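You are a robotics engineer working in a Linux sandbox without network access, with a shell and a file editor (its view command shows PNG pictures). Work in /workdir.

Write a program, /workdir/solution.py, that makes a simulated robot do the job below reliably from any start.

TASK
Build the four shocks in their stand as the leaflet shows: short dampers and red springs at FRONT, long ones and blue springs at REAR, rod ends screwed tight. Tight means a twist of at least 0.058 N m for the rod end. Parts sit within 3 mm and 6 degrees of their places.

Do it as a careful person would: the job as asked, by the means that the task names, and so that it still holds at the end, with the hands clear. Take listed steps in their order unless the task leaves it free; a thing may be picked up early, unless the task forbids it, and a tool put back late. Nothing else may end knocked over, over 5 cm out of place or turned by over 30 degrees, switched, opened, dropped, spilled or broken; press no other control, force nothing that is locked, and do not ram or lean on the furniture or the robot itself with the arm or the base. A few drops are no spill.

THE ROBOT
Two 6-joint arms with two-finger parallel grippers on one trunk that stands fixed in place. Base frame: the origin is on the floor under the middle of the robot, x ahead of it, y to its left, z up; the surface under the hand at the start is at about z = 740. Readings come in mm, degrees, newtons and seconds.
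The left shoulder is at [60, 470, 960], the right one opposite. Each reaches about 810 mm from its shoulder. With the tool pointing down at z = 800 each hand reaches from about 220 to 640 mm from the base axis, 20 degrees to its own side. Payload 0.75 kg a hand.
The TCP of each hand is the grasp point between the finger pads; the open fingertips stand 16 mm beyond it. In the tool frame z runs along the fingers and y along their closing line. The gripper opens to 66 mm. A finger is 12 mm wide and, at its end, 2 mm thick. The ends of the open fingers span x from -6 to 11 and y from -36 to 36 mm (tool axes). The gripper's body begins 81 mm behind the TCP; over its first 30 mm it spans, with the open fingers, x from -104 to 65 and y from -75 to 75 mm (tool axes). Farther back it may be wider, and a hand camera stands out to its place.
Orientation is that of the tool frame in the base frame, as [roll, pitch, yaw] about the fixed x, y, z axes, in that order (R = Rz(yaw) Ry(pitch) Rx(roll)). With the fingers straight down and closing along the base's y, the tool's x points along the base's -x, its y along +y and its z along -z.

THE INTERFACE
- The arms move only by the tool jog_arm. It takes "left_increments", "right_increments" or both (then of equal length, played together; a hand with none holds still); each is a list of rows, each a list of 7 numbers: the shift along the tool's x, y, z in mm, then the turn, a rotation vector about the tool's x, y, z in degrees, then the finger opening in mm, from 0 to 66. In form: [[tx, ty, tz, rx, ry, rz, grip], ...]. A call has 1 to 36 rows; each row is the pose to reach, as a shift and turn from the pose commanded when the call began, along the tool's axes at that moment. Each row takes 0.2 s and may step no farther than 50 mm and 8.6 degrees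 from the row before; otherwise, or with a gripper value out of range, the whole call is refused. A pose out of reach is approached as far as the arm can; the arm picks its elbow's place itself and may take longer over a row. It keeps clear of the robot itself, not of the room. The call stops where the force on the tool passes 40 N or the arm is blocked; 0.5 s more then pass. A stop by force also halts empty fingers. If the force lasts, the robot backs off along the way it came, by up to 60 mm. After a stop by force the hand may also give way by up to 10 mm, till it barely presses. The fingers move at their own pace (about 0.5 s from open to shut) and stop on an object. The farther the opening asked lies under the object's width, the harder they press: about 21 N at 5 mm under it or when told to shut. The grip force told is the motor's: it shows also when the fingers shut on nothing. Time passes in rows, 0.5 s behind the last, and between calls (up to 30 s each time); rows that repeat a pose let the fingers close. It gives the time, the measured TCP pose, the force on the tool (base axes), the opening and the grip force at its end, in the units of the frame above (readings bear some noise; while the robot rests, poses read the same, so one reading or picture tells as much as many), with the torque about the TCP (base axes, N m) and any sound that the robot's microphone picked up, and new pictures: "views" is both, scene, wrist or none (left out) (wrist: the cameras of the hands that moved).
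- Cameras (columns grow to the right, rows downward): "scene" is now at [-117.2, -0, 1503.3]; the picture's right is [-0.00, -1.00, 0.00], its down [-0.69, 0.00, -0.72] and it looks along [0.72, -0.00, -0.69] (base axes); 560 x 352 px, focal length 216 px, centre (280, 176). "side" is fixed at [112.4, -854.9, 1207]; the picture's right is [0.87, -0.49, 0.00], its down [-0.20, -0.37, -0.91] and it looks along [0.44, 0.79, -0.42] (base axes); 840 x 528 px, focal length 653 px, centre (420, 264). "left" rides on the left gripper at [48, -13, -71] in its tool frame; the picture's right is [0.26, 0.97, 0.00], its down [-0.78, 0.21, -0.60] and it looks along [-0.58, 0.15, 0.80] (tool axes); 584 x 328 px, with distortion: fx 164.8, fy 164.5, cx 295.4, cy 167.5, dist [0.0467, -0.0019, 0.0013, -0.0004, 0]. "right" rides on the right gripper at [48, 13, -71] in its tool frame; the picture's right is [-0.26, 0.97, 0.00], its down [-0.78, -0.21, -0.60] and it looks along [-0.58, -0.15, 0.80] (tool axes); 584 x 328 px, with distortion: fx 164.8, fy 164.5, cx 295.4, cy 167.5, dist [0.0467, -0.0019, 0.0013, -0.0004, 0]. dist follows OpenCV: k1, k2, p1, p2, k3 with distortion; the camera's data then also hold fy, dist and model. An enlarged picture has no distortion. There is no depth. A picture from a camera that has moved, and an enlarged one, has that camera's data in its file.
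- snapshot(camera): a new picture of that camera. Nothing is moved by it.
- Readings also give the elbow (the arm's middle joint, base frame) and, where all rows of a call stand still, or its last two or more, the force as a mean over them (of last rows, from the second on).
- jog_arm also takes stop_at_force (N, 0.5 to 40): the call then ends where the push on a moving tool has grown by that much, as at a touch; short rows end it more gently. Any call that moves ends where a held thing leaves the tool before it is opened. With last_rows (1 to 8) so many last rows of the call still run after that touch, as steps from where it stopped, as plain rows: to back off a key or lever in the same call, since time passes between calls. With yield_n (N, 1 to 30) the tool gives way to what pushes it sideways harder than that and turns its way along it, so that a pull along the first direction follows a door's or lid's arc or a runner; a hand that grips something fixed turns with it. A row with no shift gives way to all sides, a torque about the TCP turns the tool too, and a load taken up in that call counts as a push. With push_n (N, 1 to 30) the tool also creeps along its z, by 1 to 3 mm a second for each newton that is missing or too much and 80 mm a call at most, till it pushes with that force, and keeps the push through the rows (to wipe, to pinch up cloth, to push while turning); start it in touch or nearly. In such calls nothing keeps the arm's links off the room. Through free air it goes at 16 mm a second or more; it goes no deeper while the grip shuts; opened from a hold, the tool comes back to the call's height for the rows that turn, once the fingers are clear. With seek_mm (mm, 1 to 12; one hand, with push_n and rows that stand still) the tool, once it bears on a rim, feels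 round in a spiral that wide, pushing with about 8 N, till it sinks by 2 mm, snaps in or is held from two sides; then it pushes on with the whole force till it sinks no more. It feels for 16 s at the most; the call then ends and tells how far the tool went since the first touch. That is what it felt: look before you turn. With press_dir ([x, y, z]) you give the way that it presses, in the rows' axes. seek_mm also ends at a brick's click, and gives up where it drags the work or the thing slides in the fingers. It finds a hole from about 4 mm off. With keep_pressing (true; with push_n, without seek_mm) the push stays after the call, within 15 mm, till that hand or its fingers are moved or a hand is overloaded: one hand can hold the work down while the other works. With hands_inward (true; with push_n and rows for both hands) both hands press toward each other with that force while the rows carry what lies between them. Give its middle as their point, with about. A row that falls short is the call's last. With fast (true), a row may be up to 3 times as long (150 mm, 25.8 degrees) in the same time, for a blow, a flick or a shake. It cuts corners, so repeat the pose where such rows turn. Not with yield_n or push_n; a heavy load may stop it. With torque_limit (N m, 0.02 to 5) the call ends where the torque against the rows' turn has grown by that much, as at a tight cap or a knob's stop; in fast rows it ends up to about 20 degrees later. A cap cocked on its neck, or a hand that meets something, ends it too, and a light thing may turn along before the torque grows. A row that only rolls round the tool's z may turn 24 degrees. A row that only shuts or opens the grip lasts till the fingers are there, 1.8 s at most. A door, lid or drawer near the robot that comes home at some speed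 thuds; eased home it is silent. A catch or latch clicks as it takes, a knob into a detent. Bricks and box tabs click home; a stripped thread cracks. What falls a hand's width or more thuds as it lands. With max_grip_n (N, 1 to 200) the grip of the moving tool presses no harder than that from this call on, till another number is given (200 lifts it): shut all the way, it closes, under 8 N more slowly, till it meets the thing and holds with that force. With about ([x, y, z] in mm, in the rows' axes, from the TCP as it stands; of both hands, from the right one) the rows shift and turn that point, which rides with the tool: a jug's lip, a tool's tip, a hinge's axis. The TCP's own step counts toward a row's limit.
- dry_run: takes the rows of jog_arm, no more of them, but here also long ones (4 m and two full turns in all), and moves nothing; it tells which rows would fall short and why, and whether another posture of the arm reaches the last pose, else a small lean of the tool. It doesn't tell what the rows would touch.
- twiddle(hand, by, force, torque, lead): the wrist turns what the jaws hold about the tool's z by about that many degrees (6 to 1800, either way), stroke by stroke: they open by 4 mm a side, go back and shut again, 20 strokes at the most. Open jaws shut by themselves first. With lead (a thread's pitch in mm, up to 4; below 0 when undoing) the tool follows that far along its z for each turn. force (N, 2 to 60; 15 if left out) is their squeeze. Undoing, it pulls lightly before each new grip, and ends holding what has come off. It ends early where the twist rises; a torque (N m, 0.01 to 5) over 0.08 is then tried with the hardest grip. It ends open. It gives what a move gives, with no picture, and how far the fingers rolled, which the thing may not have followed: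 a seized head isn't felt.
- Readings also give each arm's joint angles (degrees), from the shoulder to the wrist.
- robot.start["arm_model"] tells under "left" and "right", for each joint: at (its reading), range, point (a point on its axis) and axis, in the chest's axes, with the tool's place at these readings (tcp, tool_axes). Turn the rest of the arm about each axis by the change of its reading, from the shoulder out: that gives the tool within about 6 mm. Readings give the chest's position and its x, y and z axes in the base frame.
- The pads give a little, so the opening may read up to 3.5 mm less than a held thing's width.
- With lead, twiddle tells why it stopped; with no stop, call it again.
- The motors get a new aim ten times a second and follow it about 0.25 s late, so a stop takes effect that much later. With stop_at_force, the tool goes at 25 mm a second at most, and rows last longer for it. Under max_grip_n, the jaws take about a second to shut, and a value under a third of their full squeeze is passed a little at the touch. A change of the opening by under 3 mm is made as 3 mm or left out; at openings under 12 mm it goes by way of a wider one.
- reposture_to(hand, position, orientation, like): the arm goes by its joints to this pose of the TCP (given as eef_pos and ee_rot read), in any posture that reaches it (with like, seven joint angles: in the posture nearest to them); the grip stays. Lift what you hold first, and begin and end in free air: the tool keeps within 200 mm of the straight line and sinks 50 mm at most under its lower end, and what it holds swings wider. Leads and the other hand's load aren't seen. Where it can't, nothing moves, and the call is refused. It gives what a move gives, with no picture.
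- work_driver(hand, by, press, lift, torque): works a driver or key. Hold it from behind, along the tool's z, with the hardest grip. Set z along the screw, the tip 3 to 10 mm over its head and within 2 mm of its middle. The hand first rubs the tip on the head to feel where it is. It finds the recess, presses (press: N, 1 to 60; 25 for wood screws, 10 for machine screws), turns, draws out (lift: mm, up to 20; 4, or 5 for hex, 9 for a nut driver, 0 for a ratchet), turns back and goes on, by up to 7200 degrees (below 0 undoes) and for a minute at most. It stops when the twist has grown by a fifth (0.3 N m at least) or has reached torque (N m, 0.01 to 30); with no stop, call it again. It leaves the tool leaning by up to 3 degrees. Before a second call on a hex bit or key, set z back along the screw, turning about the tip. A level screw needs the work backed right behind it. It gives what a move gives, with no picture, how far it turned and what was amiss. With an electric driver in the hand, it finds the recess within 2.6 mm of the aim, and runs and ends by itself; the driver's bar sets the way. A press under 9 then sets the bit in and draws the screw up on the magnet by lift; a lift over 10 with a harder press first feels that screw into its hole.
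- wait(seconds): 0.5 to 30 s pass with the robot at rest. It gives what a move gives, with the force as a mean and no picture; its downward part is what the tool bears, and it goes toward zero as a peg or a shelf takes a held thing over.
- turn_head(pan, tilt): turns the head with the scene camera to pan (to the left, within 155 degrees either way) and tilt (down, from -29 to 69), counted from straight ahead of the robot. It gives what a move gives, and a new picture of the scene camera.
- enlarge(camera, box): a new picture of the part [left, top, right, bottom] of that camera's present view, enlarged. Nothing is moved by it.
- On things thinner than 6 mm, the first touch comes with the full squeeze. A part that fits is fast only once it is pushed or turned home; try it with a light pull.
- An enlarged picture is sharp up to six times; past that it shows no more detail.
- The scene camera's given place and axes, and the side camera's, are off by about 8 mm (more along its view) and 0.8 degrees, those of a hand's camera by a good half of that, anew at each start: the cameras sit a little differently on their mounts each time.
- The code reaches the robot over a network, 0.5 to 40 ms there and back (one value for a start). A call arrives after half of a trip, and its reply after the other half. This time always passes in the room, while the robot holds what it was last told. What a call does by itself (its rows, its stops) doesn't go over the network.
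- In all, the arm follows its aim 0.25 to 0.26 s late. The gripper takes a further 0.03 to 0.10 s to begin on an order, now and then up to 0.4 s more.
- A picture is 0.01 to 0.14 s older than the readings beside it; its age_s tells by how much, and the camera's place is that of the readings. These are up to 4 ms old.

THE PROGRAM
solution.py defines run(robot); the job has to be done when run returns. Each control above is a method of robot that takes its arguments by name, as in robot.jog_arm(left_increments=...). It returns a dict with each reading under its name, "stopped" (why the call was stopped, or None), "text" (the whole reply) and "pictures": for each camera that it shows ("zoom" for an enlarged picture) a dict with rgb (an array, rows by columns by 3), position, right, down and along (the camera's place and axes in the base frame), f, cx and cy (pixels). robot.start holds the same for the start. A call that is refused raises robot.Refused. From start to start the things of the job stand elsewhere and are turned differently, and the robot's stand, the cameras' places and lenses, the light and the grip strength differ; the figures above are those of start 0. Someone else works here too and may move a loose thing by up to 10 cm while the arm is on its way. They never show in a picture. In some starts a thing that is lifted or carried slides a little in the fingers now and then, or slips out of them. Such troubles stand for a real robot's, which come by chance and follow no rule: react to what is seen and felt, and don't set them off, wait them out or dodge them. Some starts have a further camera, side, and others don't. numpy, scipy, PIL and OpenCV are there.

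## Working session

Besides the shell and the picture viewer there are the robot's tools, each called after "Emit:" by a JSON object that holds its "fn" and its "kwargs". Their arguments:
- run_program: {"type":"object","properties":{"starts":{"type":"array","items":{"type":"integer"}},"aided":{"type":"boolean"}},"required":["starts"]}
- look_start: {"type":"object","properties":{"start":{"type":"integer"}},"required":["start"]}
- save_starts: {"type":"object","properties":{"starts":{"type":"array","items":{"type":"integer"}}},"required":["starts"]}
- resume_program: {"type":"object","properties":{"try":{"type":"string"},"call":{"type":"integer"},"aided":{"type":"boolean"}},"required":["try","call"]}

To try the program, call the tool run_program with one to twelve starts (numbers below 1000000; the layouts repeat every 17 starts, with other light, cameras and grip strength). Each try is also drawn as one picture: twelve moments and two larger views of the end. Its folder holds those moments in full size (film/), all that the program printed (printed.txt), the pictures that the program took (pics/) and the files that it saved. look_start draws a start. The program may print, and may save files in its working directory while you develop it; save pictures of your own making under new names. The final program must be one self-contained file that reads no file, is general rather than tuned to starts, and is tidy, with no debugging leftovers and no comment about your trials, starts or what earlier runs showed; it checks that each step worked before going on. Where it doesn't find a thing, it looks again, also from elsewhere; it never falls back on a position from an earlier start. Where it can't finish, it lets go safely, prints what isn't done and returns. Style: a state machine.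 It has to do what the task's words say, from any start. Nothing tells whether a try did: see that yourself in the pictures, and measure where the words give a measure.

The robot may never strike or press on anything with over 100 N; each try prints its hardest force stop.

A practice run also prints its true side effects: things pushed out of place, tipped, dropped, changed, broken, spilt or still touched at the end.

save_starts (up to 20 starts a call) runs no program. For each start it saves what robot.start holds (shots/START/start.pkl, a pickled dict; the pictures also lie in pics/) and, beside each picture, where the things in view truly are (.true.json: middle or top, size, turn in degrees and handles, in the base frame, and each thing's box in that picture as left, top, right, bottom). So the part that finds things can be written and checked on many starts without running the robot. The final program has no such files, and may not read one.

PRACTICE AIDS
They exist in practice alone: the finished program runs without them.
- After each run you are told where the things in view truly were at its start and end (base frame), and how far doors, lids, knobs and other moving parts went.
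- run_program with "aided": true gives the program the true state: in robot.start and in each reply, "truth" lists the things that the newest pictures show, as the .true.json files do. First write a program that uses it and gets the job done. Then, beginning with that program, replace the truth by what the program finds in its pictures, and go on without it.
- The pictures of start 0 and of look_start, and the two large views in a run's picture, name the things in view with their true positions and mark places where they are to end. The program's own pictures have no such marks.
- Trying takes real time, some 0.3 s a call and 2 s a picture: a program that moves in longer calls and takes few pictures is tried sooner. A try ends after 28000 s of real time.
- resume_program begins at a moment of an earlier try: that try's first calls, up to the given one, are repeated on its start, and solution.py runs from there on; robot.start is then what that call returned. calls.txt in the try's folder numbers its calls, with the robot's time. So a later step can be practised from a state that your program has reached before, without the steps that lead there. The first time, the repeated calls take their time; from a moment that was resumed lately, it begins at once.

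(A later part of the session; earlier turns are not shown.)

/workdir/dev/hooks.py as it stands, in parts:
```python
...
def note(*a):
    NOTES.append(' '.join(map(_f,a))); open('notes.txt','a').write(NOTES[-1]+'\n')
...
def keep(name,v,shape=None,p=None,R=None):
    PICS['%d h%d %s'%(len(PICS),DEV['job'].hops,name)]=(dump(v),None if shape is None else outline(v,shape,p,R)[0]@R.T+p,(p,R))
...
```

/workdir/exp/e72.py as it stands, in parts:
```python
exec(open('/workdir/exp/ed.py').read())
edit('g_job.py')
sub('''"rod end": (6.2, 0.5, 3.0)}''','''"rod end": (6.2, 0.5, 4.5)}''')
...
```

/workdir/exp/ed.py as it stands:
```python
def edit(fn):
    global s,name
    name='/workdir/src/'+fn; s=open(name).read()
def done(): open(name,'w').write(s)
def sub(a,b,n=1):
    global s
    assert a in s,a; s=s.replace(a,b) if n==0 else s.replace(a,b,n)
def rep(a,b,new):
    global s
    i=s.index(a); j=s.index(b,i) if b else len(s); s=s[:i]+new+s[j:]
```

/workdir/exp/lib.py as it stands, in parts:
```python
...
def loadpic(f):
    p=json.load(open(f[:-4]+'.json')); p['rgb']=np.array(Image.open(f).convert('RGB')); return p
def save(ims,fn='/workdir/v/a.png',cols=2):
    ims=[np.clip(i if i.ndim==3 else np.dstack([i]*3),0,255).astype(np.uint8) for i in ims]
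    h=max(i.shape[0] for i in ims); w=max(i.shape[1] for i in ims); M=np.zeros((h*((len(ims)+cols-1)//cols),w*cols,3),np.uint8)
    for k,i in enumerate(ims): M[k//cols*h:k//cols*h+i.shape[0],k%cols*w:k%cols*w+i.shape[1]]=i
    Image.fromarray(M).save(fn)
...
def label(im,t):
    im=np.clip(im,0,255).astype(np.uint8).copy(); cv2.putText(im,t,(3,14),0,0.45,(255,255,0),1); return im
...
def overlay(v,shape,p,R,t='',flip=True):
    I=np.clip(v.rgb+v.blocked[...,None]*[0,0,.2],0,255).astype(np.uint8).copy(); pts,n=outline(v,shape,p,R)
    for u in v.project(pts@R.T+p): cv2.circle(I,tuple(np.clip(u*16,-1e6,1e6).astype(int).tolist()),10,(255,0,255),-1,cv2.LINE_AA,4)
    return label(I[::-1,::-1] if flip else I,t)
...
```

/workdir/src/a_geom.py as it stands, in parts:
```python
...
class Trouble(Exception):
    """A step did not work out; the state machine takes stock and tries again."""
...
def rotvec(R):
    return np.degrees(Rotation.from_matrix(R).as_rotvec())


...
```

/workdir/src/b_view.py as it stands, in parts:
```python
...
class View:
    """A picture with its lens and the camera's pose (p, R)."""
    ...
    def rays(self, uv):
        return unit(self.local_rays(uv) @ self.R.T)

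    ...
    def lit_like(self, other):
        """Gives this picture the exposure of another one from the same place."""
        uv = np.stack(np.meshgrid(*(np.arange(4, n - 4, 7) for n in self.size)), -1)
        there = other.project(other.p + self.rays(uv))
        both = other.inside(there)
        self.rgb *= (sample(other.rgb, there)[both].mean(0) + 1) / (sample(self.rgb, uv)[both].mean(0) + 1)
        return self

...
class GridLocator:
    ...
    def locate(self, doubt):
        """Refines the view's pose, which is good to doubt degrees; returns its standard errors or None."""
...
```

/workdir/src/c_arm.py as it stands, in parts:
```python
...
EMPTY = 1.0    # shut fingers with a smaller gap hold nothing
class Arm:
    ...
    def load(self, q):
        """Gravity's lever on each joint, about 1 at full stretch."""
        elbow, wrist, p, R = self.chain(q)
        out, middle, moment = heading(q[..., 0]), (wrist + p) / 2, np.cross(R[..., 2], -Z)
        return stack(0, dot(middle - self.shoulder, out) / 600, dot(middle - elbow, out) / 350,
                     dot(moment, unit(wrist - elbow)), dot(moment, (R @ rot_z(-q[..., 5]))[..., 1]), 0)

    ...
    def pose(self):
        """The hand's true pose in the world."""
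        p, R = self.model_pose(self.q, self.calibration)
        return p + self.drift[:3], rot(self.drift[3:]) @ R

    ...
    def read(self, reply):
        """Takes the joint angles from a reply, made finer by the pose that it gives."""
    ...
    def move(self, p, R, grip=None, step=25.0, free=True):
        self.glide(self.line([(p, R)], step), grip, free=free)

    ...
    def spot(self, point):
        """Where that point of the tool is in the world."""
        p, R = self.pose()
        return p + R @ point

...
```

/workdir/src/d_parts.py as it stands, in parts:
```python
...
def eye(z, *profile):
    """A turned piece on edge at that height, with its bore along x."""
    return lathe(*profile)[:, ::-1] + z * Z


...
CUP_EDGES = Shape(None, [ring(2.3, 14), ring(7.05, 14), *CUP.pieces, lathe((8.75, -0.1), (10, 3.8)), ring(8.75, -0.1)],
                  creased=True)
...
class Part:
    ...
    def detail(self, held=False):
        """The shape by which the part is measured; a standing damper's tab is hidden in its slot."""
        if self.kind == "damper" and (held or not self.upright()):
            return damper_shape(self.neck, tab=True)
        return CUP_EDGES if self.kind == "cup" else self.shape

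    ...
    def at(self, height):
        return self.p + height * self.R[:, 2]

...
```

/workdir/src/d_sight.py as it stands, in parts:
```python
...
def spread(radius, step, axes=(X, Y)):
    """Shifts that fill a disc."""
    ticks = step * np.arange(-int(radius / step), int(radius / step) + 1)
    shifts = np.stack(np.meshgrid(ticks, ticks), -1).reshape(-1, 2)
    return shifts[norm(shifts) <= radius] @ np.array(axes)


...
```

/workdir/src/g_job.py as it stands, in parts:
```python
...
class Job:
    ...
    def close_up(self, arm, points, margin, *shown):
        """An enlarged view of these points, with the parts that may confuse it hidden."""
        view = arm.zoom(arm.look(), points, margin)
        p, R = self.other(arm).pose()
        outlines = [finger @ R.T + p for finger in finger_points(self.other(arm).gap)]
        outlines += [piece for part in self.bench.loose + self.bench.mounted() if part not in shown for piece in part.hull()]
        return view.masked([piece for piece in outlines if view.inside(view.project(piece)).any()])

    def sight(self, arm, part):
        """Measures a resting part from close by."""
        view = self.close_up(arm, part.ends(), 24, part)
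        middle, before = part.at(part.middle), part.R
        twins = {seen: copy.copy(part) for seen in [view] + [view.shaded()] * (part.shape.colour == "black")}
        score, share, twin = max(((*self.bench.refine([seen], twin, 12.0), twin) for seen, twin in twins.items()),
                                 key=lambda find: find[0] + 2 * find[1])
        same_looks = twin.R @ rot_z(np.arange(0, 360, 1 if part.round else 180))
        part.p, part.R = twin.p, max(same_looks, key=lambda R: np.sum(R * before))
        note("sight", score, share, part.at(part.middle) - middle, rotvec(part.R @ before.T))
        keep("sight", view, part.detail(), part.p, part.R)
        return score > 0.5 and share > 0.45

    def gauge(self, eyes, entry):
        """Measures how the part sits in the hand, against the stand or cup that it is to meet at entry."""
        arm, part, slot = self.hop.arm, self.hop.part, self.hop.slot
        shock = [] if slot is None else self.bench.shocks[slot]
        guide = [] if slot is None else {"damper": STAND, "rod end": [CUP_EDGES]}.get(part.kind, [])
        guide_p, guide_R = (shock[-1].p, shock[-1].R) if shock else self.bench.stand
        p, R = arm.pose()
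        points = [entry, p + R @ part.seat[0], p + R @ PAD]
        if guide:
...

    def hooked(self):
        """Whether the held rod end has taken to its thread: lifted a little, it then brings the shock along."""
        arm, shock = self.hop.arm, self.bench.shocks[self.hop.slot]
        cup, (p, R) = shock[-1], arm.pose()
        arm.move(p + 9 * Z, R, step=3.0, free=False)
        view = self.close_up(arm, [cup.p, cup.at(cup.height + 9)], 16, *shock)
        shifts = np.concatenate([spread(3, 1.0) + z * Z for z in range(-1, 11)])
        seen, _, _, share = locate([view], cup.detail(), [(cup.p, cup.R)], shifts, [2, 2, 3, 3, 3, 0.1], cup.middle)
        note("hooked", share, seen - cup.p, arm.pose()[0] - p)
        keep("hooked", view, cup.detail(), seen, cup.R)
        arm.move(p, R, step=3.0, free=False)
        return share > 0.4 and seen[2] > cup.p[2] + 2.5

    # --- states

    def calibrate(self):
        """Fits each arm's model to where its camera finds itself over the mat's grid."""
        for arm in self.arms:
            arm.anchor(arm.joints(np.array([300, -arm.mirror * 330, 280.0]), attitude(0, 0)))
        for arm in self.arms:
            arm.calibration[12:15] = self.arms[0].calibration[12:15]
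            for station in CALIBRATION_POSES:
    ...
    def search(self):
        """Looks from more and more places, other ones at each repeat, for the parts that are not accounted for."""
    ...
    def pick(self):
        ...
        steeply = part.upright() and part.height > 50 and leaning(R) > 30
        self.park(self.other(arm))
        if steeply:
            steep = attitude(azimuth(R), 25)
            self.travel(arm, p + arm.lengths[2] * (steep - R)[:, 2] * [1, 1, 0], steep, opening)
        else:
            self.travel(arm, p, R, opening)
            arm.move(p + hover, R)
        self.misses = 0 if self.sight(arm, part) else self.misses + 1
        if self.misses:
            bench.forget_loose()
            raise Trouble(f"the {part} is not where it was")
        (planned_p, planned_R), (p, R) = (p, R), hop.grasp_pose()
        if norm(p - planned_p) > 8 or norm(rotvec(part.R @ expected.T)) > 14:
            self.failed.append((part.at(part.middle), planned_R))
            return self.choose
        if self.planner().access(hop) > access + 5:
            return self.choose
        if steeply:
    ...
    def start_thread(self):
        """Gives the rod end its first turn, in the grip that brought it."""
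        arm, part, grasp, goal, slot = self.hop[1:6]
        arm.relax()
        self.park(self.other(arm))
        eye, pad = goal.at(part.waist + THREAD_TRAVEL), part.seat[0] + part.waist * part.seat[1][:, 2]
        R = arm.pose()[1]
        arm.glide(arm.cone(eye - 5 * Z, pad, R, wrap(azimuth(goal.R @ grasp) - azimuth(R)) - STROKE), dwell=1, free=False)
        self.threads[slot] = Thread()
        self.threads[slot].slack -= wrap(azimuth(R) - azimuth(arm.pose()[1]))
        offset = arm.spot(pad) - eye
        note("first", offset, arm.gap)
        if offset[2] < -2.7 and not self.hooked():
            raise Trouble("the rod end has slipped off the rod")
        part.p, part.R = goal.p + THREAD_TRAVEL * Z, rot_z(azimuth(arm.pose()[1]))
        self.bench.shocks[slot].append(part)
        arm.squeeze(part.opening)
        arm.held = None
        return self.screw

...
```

View /workdir/runs/090_start173/film.png

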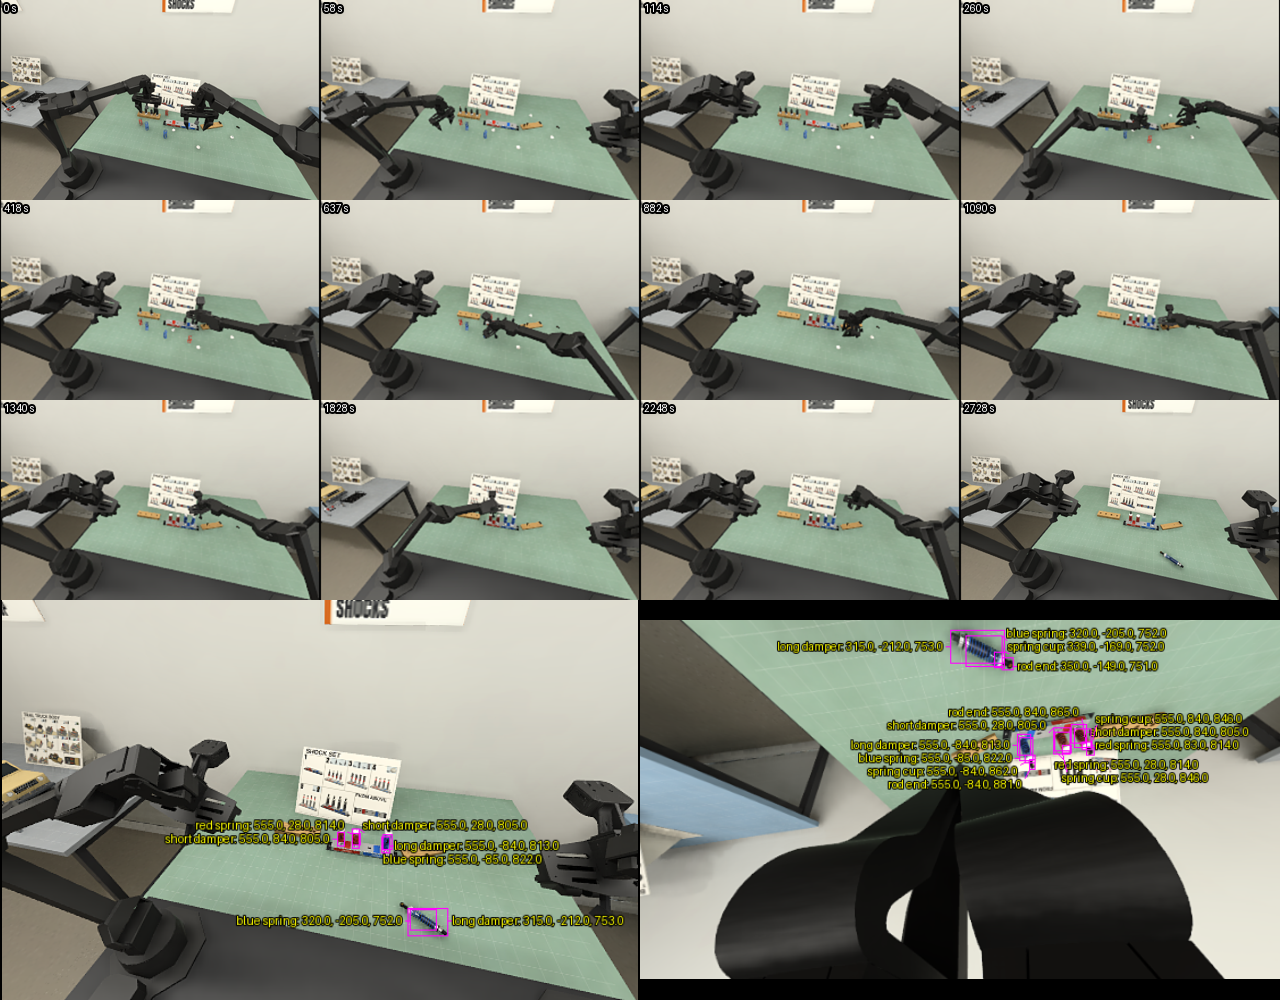

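```bash
cd /workdir; python3 - <<'E'
import re,glob
for s in (173,172):
    L=[l.split() for l in open(f'runs/090_start{s}/calls.txt') if l[0].isdigit()]
    pics=sorted(glob.glob(f'runs/090_start{s}/pics/*.png'),key=lambda f:int(re.search(r'/(\d+)_\w+.png',f).group(1)))
    import json
    out=[]
    for f in pics:
        n=int(re.search(r'/(\d+)_\w+.png',f).group(1))
        if n>(2000 if s==173 else 1700) and not f.endswith('zoom.png'):
            j=json.load(open(f[:-4]+'.json')); out.append('%d%s(%d,%d,%d)'%(n,f.split('_')[-1][0],*j['position']))
    print(s,' '.join(out))
E
cat runs/090_start173/pics/$(ls runs/090_start173/pics | grep json | tail -1)
```

```text
173 2014l(384,84,876) 2028l(300,72,782) 2030r(507,-159,952) 2033l(302,72,784) 2035r(507,-159,952) 2055r(507,-159,954) 2057l(298,69,921) 2061r(109,-270,1213) 2062l(116,283,1215) 2066r(279,94,817) 2081r(535,-109,946) 2083l(222,-31,955) 2093r(537,-109,932) 2097r(536,-110,951) 2099l(222,-31,956) 2102r(524,-105,949) 2104l(222,-31,956) 2113r(527,-103,960) 2117r(528,-105,957) 2119l(222,-31,957) 2122r(527,-110,939) 2124l(222,-31,957) 2135r(527,-111,935) 2139r(525,-113,934) 2141l(222,-31,957) 2152r(528,-110,940) 2156r(526,-112,936) 2158l(222,-31,957) 2169r(522,-111,935) 2173r(524,-112,936) 2175l(222,-30,957) 2178r(524,-117,917) 2180l(222,-30,957) 2190r(527,-114,925) 2221r(109,-268,1210) 2237l(115,284,1215) 2255r(208,-155,1181) 2271l(213,168,1185) 2289r(332,-469,1153) 2305l(342,476,1157) 2323r(275,-231,1201) 2339l(283,244,1207) 2357r(366,-148,1118) 2373l(372,161,1120) 2393r(147,-312,1203) 2409l(148,326,1211) 2427r(291,-155,1153) 2443l(297,172,1156) 2461r(412,-505,1137) 2477l(421,510,1140) 2495r(305,-184,1187) 2512l(311,201,1197) 2530r(405,-197,1105) 2546l(410,210,1108) 2566r(189,-366,1198) 2582l(189,374,1204) 2600r(374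,-162,1123) 2616l(382,176,1128) 2634r(494,-533,1123) 2650l(507,536,1126) 2668r(336,-132,1171) 2684l(348,142,1175) 2702r(449,-246,1094) 2718l(452,257,1097)
172 1943l(437,114,971) 1945r(321,-205,952) 1949r(121,-275,1213) 1950l(107,277,1212) 1953r(345,-256,791) 1967r(377,-80,860) 1969l(124,-84,951) 1972r(391,-75,858) 1974l(124,-84,951) 1994r(386,-73,999) 1996l(125,-83,951) 2000r(122,-276,1211) 2001l(108,275,1212) 2005l(305,-8,845) 2018l(435,111,950) 2020r(403,-189,952) 2436l(438,171,972) 2438r(287,-126,951) 2442r(121,-275,1214) 2443l(108,276,1213) 2446r(591,-384,831) 2477r(122,-274,1211) 2493l(107,277,1216) 2511r(343,-89,797) 2526r(364,-124,863) 2528l(269,126,961) 2547r(364,-120,1001) 2549l(269,127,961) 2554r(121,-274,1214) 2555l(107,276,1215) 2558l(321,-60,825) 2572l(420,9,950) 2574r(402,-300,954) 2605r(123,-275,1213) 2606l(109,272,1212) 2610l(438,74,961) 2612r(232,-171,960) 2615l(437,75,961) 2617r(233,-170,962) 2620l(437,74,963) 2622r(233,-170,962) 2626r(122,-276,1215) 2642l(108,275,1213) 2660r(157,-318,1207) 2676l(145,315,1213) 2696r(195,-368,1200) 2712l(190,368,1204)
{"position": [222.6, -44.7, 943.6], "right": [-0.0959, 0.9884, -0.1172], "down": [0.3456, 0.1434, 0.9274], "along": [0.9335, 0.0484, -0.3554], "f": 984.1, "cx": 426.8, "cy": 27.0, "age_s": 0.044}
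```

```bash
cd /workdir; cat > exp/seq.py <<'E'
exec(open('/workdir/exp/lib.py').read())
import re
def seq(run,lo,hi,cols=4,sc=0.6,kinds=('zoom',)):
    fs=sorted(glob.glob(f'/workdir/runs/{run}/pics/*.png'),key=lambda f:int(re.search(r'/(\d+)_\w+.png',f).group(1)))
    fs=[f for f in fs if lo<=int(re.search(r'/(\d+)_\w+.png',f).group(1))<=hi and f.split('_')[-1][:-4] in kinds]
    save([label(cv2.resize(np.array(Image.open(f).convert('RGB'))[::-1,::-1],None,fx=sc,fy=sc,interpolation=cv2.INTER_AREA),f.split('/')[-1]) for f in fs],cols=cols); print(len(fs))
if __name__=='__main__': seq(sys.argv[1],int(sys.argv[2]),int(sys.argv[3]),int(sys.argv[4]),float(sys.argv[5]))
E
python3 exp/seq.py 090_start173 2066 2192 4 0.62
```

```text
25
```

View /workdir/v/a.png

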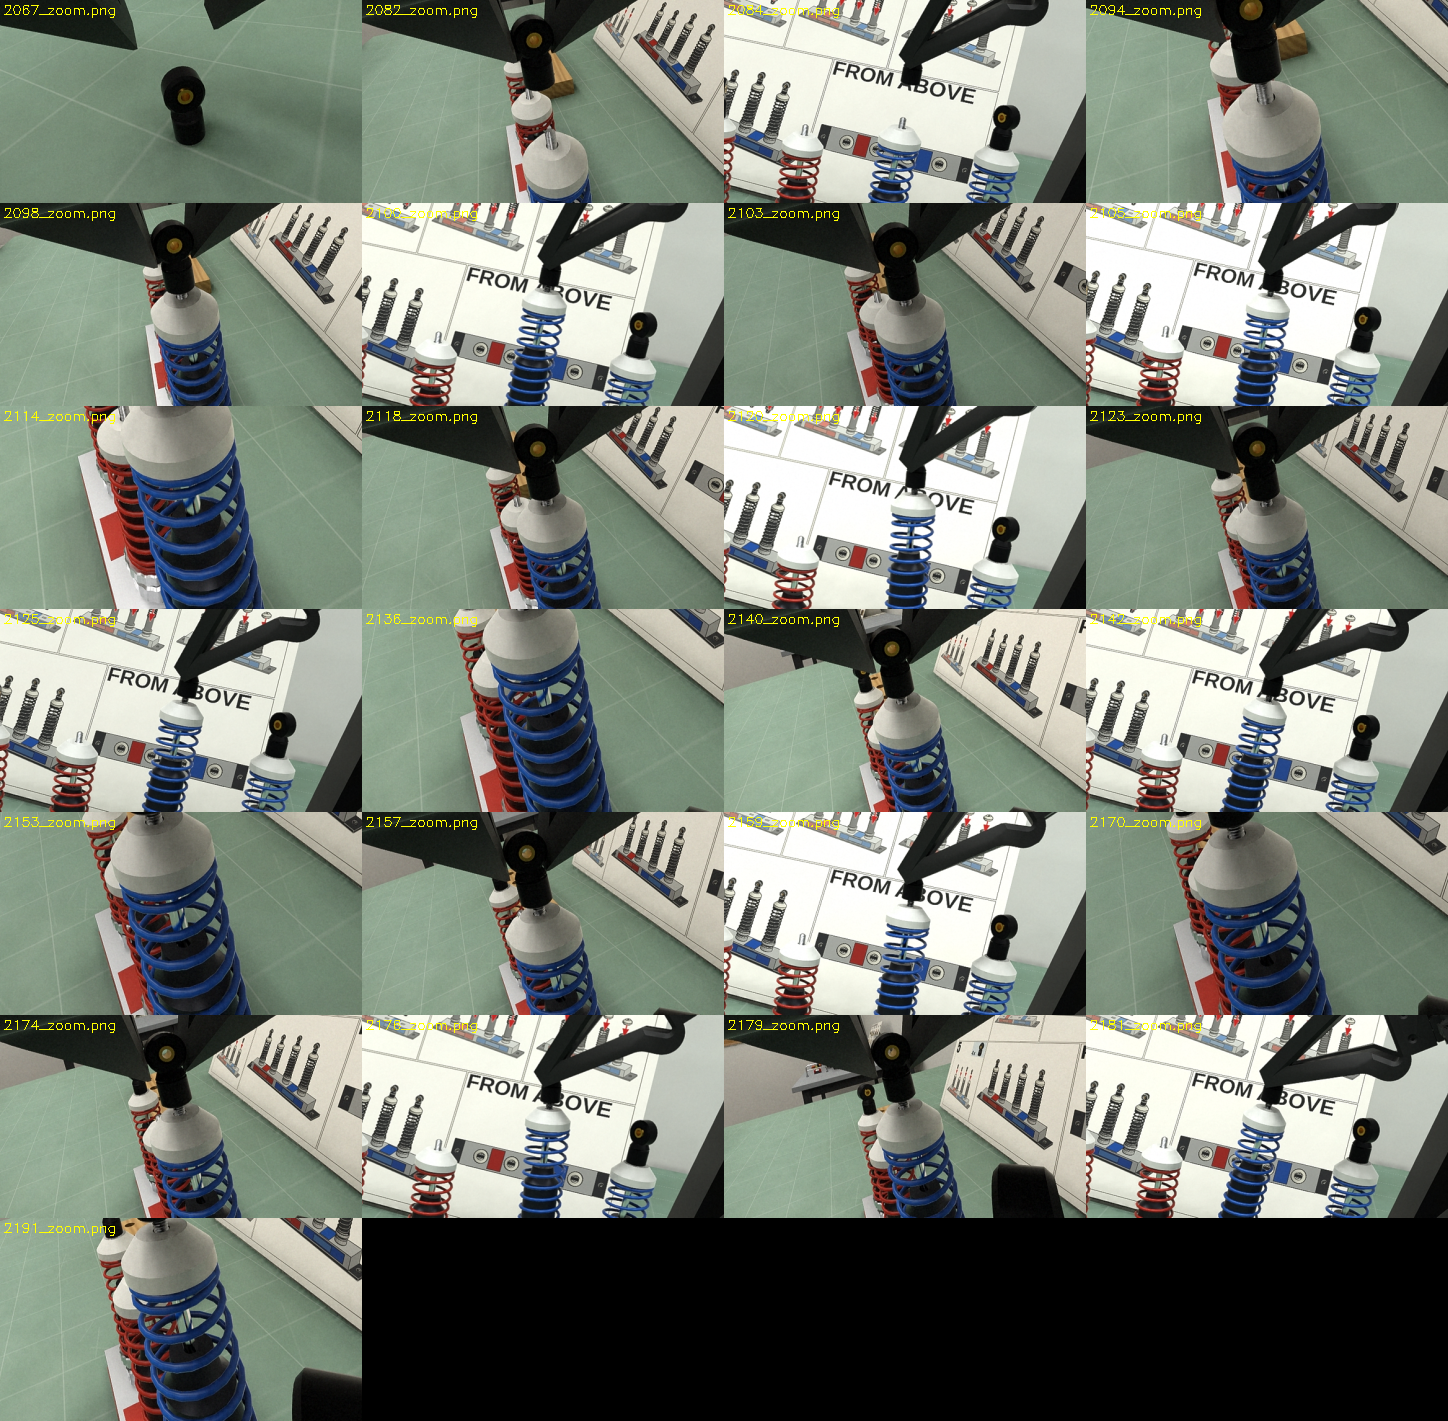

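```bash
cd /workdir; cat > exp/q173.py <<'E'
exec(open('/workdir/exp/lib.py').read())
d='/workdir/runs/090_start173/pics/'
ims=[]
for n,wn in ((2082,2081),(2094,2093),(2098,2097),(2114,2113)):
    w=View(loadpic(d+'%d_right.png'%wn)); v=View(loadpic(d+'%d_zoom.png'%n),w.mat).lit_like(w); v.demand=0.25
    # uncalibrated frame: find the cup along its ray
    uv={2082:(584-313,328-252),2094:(584-297,328-195),2098:(584-300,328-182),2114:(584-290,328-45)}[n]
    ray=v.rays(np.array(uv,float)); best=None
    for dist in np.arange(55,125,4.):
        p0=v.p+dist*ray-9*Z
        p,R,sc,sh=locate([v],CUP_EDGES,[(p0,np.eye(3))],spread(5,1.,v.R.T[:2]),[4,4,4,4,4,.1],9)
        if best is None or sc+2*sh>best[2]+2*best[3]: best=p,R,sc,sh
    print(n,'cam',v.p,'cup',best[0],rotvec(best[1]),best[2:])
    ims.append(overlay(v,CUP_EDGES,best[0],best[1],str(n)))
save(ims,cols=2)
E
python3 exp/q173.py; grep -h "^hooked" runs/0[6-8]*/notes.txt | sort | uniq | awk '{print}' | tail -40; cp v/a.png v/b.png; python3 exp/seq.py 090_start172 2556 2624 3 0.7
```

```text
2082 cam [ 535.9 -109.9  946.2] cup [550.96 -33.06 856.87] [0.46 2.06 0.  ] (np.float64(0.7896201014518738), np.float64(0.8980392156862745))
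2094 cam [ 537.9 -109.3  933.3] cup [552.08 -32.79 857.86] [-0.14  1.95 -0.  ] (np.float64(0.6702616810798645), np.float64(0.9209486166007905))
2098 cam [ 536.6 -110.1  952. ] cup [552.26 -33.9  883.61] [1.6  1.62 0.  ] (np.float64(0.6382564902305603), np.float64(0.9203187250996016))
2114 cam [ 527.5 -103.9  960. ] cup [552.57 -34.37 889.3 ] [-3.01  1.14 -0.  ] (np.float64(0.6598440408706665), np.float64(0.9156626506024096))
hooked 0.86 (-0.2,-0.1,0.9) (-0.3,0.6,9.0)
hooked 0.88 (-0.4,-2.1,7.8) (0.3,-1.8,7.9)
hooked 0.92 (0.2,-0.8,0.5) (0.8,-0.6,11.0)
hooked 0.92 (0.3,1.1,-0.5) (-0.1,-0.3,5.9)
hooked 0.94 (1.1,-0.4,9.6) (-0.3,0.4,9.9)
hooked 0.97 (-0.2,-0.8,0.6) (0.8,0.8,9.0)
9
```

View /workdir/v/b.png

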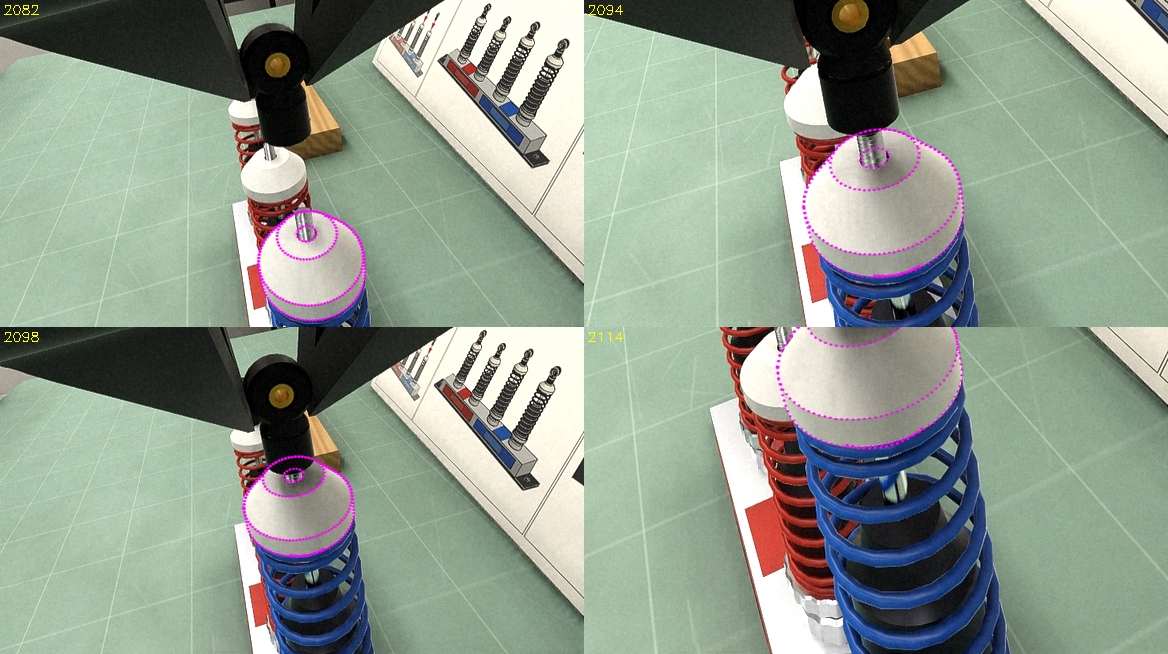

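View /workdir/v/a.png

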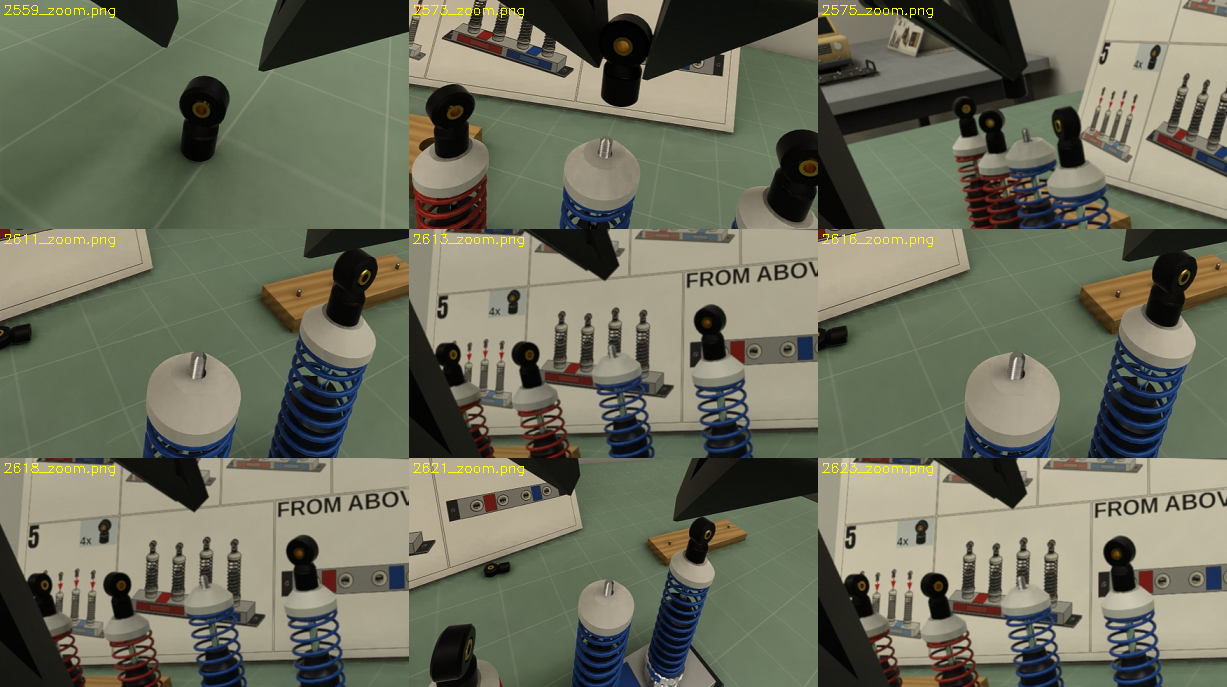

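```bash
cd /workdir; python3 - <<'E'
exec(open('/workdir/exp/ed.py').read())
edit('g_job.py')
rep('    def hooked(self):','    # --- states','''    def hooked(self):
        """Whether the held rod end has taken to its thread: lifted a little, it then brings the shock along.

        If the cup plainly stays behind, the hand stays up too, so that the thread cannot catch unnoticed.
        """
        arm, shock = self.hop.arm, self.bench.shocks[self.hop.slot]
        cup, (p, R) = shock[-1], arm.pose()
        shifts = np.concatenate([spread(3, 1.0) + z * Z for z in range(-1, 13)])
        for lift in (8, 14):
            arm.move(p + lift * Z, R, step=3.0, free=False)
            view = self.close_up(arm, [cup.p, cup.at(cup.height + 9)], 16, *shock)
            seen, _, _, share = locate([view], cup.detail(), [(cup.p, cup.R)], shifts, [2, 2, 3, 3, 3, 0.1], cup.middle)
            note("hooked", share, seen - cup.p, arm.pose()[0] - p, arm.gap)
            keep("hooked", view, cup.detail(), seen, cup.R)
            if share < 0.4 or seen[2] > cup.p[2] + 2.5 or arm.gap < EMPTY:
                arm.move(p, R, step=3.0, free=False)
                return True
        return False

''')
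sub('''        offset = arm.spot(pad) - eye
        note("first", offset, arm.gap)
        if offset[2] < -2.7 and not self.hooked():
            raise Trouble("the rod end has slipped off the rod")
''','''        note("first", arm.spot(pad) - eye, arm.gap)
        if not self.hooked():
            return self.retry
''')
done()
E
grep -n "def start_thread" -A22 src/g_job.py; python3 - <<'E'
import re,glob,json
pics=sorted(glob.glob('/workdir/runs/090_start170/pics/*.png'),key=lambda f:int(re.search(r'/(\d+)_\w+.png',f).group(1)))
out=[]
for f in pics:
    n=int(re.search(r'/(\d+)_\w+.png',f).group(1))
    if 130<n<1900 and not f.endswith('zoom.png'):
        j=json.load(open(f[:-4]+'.json'))
        if j['position'][2]<930: out.append('%d%s(%d,%d,%d)'%(n,f.split('_')[-1][0],*j['position']))
print(' '.join(out))
E
```

```text
458:    def start_thread(self):
459-        """Gives the rod end its first turn, in the grip that brought it."""
460-        arm, part, grasp, goal, slot = self.hop[1:6]
461-        arm.relax()
462-        self.park(self.other(arm))
463-        eye, pad = goal.at(part.waist + THREAD_TRAVEL), part.seat[0] + part.waist * part.seat[1][:, 2]
464-        R = arm.pose()[1]
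465-        arm.glide(arm.cone(eye - 5 * Z, pad, R, wrap(azimuth(goal.R @ grasp) - azimuth(R)) - STROKE), dwell=1, free=False)
466-        self.threads[slot] = Thread()
467-        self.threads[slot].slack -= wrap(azimuth(R) - azimuth(arm.pose()[1]))
468-        note("first", arm.spot(pad) - eye, arm.gap)
469-        if not self.hooked():
470-            return self.retry
471-        part.p, part.R = goal.p + THREAD_TRAVEL * Z, rot_z(azimuth(arm.pose()[1]))
472-        self.bench.shocks[slot].append(part)
473-        arm.squeeze(part.opening)
474-        arm.held = None
475-        return self.screw
476-
477-    def screw(self):
478-        """Turns the rod end stroke by stroke, the hand swinging round the rod, till it is tight."""
479-        arm, part, grasp, goal, slot = self.hop[1:6]
480-        thread, last, lean = self.threads[slot], azimuth(goal.R @ grasp) - STROKE, leaning(goal.R @ grasp)
134r(484,-63,840) 148r(369,-48,826) 186l(565,326,906) 199l(475,10,866) 204l(488,15,870) 216l(499,73,865) 222l(484,69,866) 258l(480,66,909) 280r(444,-123,904) 323l(566,228,918) 335l(473,65,873) 340l(501,70,871) 370l(502,67,917) 393r(427,-123,887) 435l(519,213,925) 449l(430,58,885) 454l(428,48,883) 496l(504,282,906) 508l(415,-32,844) 513l(417,-45,845) 611l(274,151,881) 710r(338,-64,868) 716r(344,-82,883) 722r(440,-90,867) 727r(346,-80,886) 733r(338,-62,821) 847r(336,-58,822) 995r(335,-61,822) 1071r(344,-81,883) 1078l(336,19,819) 1084r(338,-61,820) 1199r(375,-90,824) 1349r(372,-89,826) 1426r(370,-40,879) 1433r(388,-79,838) 1518r(430,-54,877) 1597r(360,-147,848) 1698r(406,-266,879) 1710r(417,-14,846) 1745r(415,-17,903) 1812r(347,87,918) 1855r(508,-167,926) 1868l(384,153,914) 1877l(497,71,928)
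```

```bash
cd /workdir; python3 - <<'E'
exec(open('/workdir/exp/ed.py').read())
edit('g_job.py')
sub('            return self.retry\n','            raise Trouble("the rod end has not taken to the thread")\n')
done()
exec(open('/workdir/exp/lib.py').read())
d='/workdir/runs/090_start170/pics/'
save([label(cv2.resize(np.array(Image.open(d+'%d_zoom.png'%(n+1)).convert('RGB'))[::-1,::-1],None,fx=.7,fy=.7,interpolation=cv2.INTER_AREA),str(n)) for n in (611,710,716,722,727,733,847,995,1071,1078,1084,1199,1349,1426,1433,1518,1597,1698)],cols=3)
E
```

```text
(no output)
```

View /workdir/v/a.png

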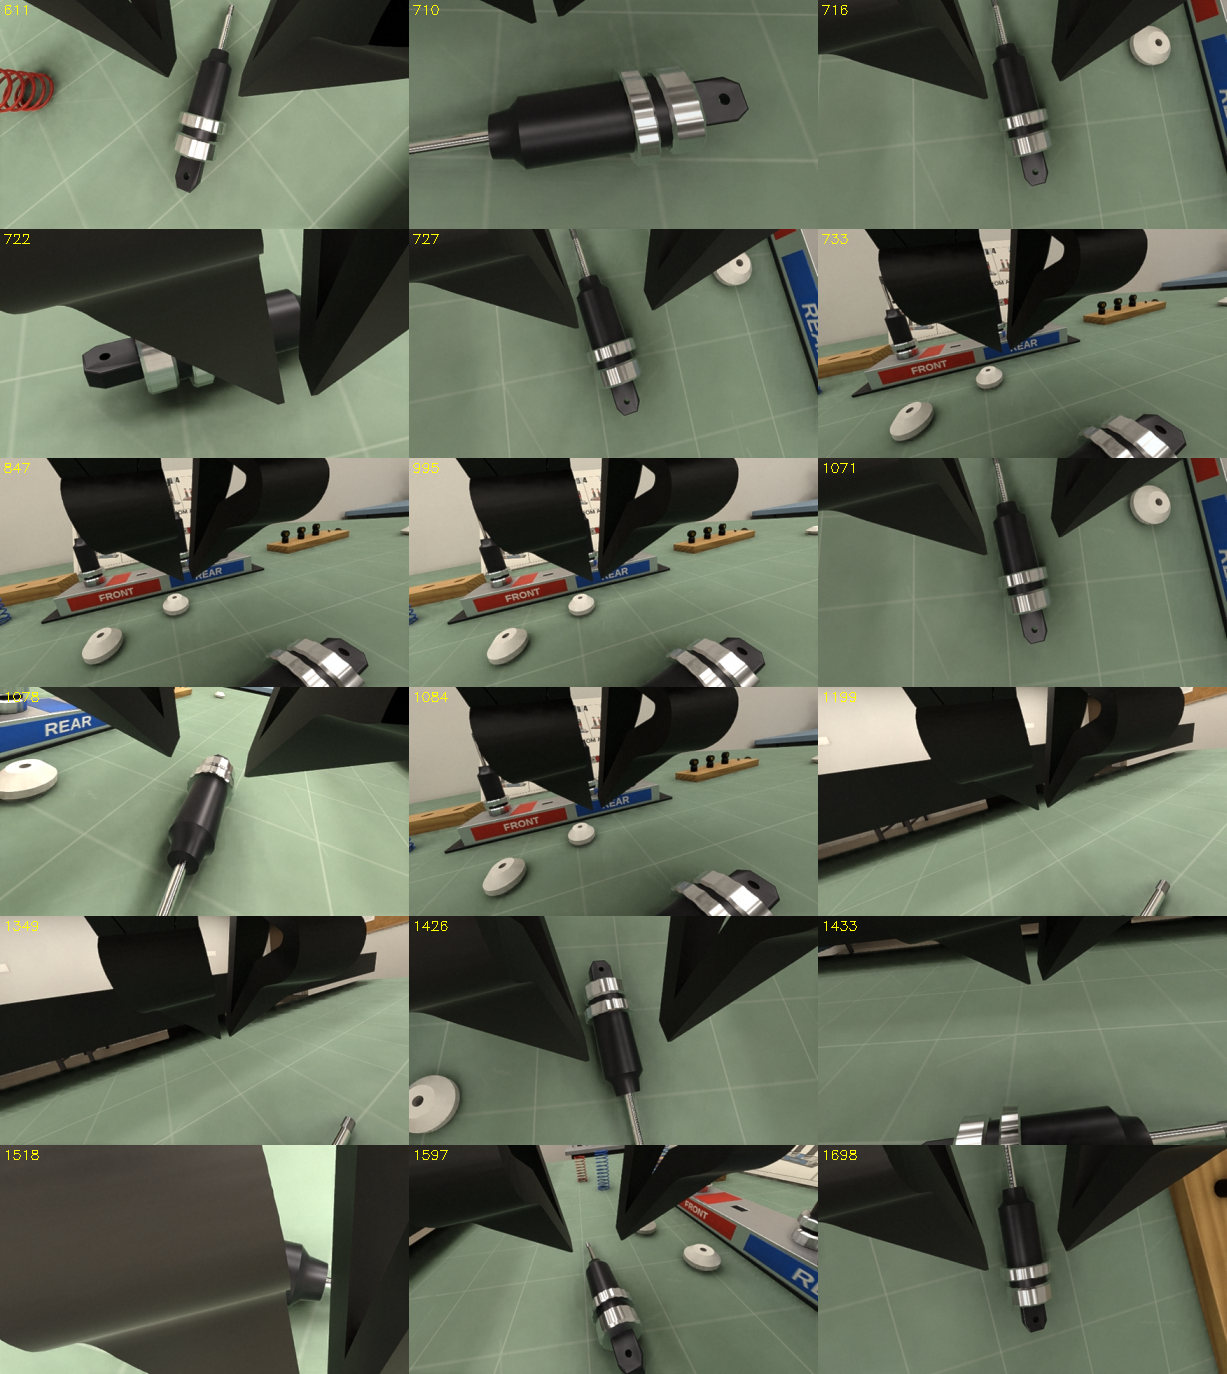

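```bash
cd /workdir; python3 - <<'E'
exec(open('/workdir/exp/ed.py').read())
edit('g_job.py')
sub('''        """Measures a resting part from close by."""''','''        """Measures a resting part from close by; returns whether it shows."""''')
sub('''        same_looks = twin.R''','''        note("sight", score, share, twin.at(part.middle) - middle)
        keep("sight", view, twin.detail(), twin.p, twin.R)
        if score < 0.5 or share < 0.45:
            return False
        same_looks = twin.R''')
rep('''        note("sight", score, share, part.at''','''    def gauge''','''        return True

''')
sub('''        self.misses = 0 if self.sight(arm, part) else self.misses + 1
''','''        shows = self.sight(arm, part) or isinstance(hop, Nudge)    # shut fingers may hide what they are to push
        self.misses = 0 if shows else self.misses + 1
''')
sub('''        if self.misses:
''','''        if not shows:
''')
sub('''"""Gives the rod end its first turn, in the grip that brought it."""''','''"""Gives the rod end its first turn, in the grip that brought it, and tries it with a light pull."""''')
done()
E
python3 final.py; diff keep/final090.py solution.py; cp solution.py keep/final091.py; cp -r src keep/src091
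```

```text
undefined set()
never used ['_', '__init__', '__str__']
lines 2384 longest 130 over 130: 0 over 120: 51
1964c1964
<         """Measures a resting part from close by."""
---
>         """Measures a resting part from close by; returns whether it shows."""
1969a1970,1971
>         if score < 0.5 or share < 0.45:
>             return False
1972c1974
<         return score > 0.5 and share > 0.45
---
>         return True
2009c2011,2014
<         """Whether the held rod end has taken to its thread: lifted a little, it then brings the shock along."""
---
>         """Whether the held rod end has taken to its thread: lifted a little, it then brings the shock along.
> 
>         If the cup plainly stays behind, the hand stays up too, so that the thread cannot catch unnoticed.
>         """
2012,2017c2017,2025
<         arm.move(p + 9 * Z, R, step=3.0, free=False)
<         view = self.close_up(arm, [cup.p, cup.at(cup.height + 9)], 16, *shock)
<         shifts = np.concatenate([spread(3, 1.0) + z * Z for z in range(-1, 11)])
<         seen, _, _, share = locate([view], cup.detail(), [(cup.p, cup.R)], shifts, [2, 2, 3, 3, 3, 0.1], cup.middle)
<         arm.move(p, R, step=3.0, free=False)
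<         return share > 0.4 and seen[2] > cup.p[2] + 2.5
---
>         shifts = np.concatenate([spread(3, 1.0) + z * Z for z in range(-1, 13)])
>         for lift in (8, 14):
>             arm.move(p + lift * Z, R, step=3.0, free=False)
>             view = self.close_up(arm, [cup.p, cup.at(cup.height + 9)], 16, *shock)
>             seen, _, _, share = locate([view], cup.detail(), [(cup.p, cup.R)], shifts, [2, 2, 3, 3, 3, 0.1], cup.middle)
>             if share < 0.4 or seen[2] > cup.p[2] + 2.5 or arm.gap < EMPTY:
>                 arm.move(p, R, step=3.0, free=False)
>                 return True
>         return False
2102,2103c2110,2112
<         self.misses = 0 if self.sight(arm, part) else self.misses + 1
<         if self.misses:
---
>         shows = self.sight(arm, part) or isinstance(hop, Nudge)    # shut fingers may hide what they are to push
>         self.misses = 0 if shows else self.misses + 1
>         if not shows:
2249c2258
<         """Gives the rod end its first turn, in the grip that brought it."""
---
>         """Gives the rod end its first turn, in the grip that brought it, and tries it with a light pull."""
2258,2260c2267,2268
<         offset = arm.spot(pad) - eye
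<         if offset[2] < -2.7 and not self.hooked():
<             raise Trouble("the rod end has slipped off the rod")
---
>         if not self.hooked():
>             raise Trouble("the rod end has not taken to the thread")
```

```bash
cd /workdir; sed -i 's/for lift in (8, 14):/for lift in (8, 12):/' src/g_job.py; python3 final.py; cp solution.py keep/final091.py; cp src/g_job.py keep/src091/
```

```text
undefined set()
never used ['_', '__init__', '__str__']
lines 2384 longest 130 over 130: 0 over 120: 51
```

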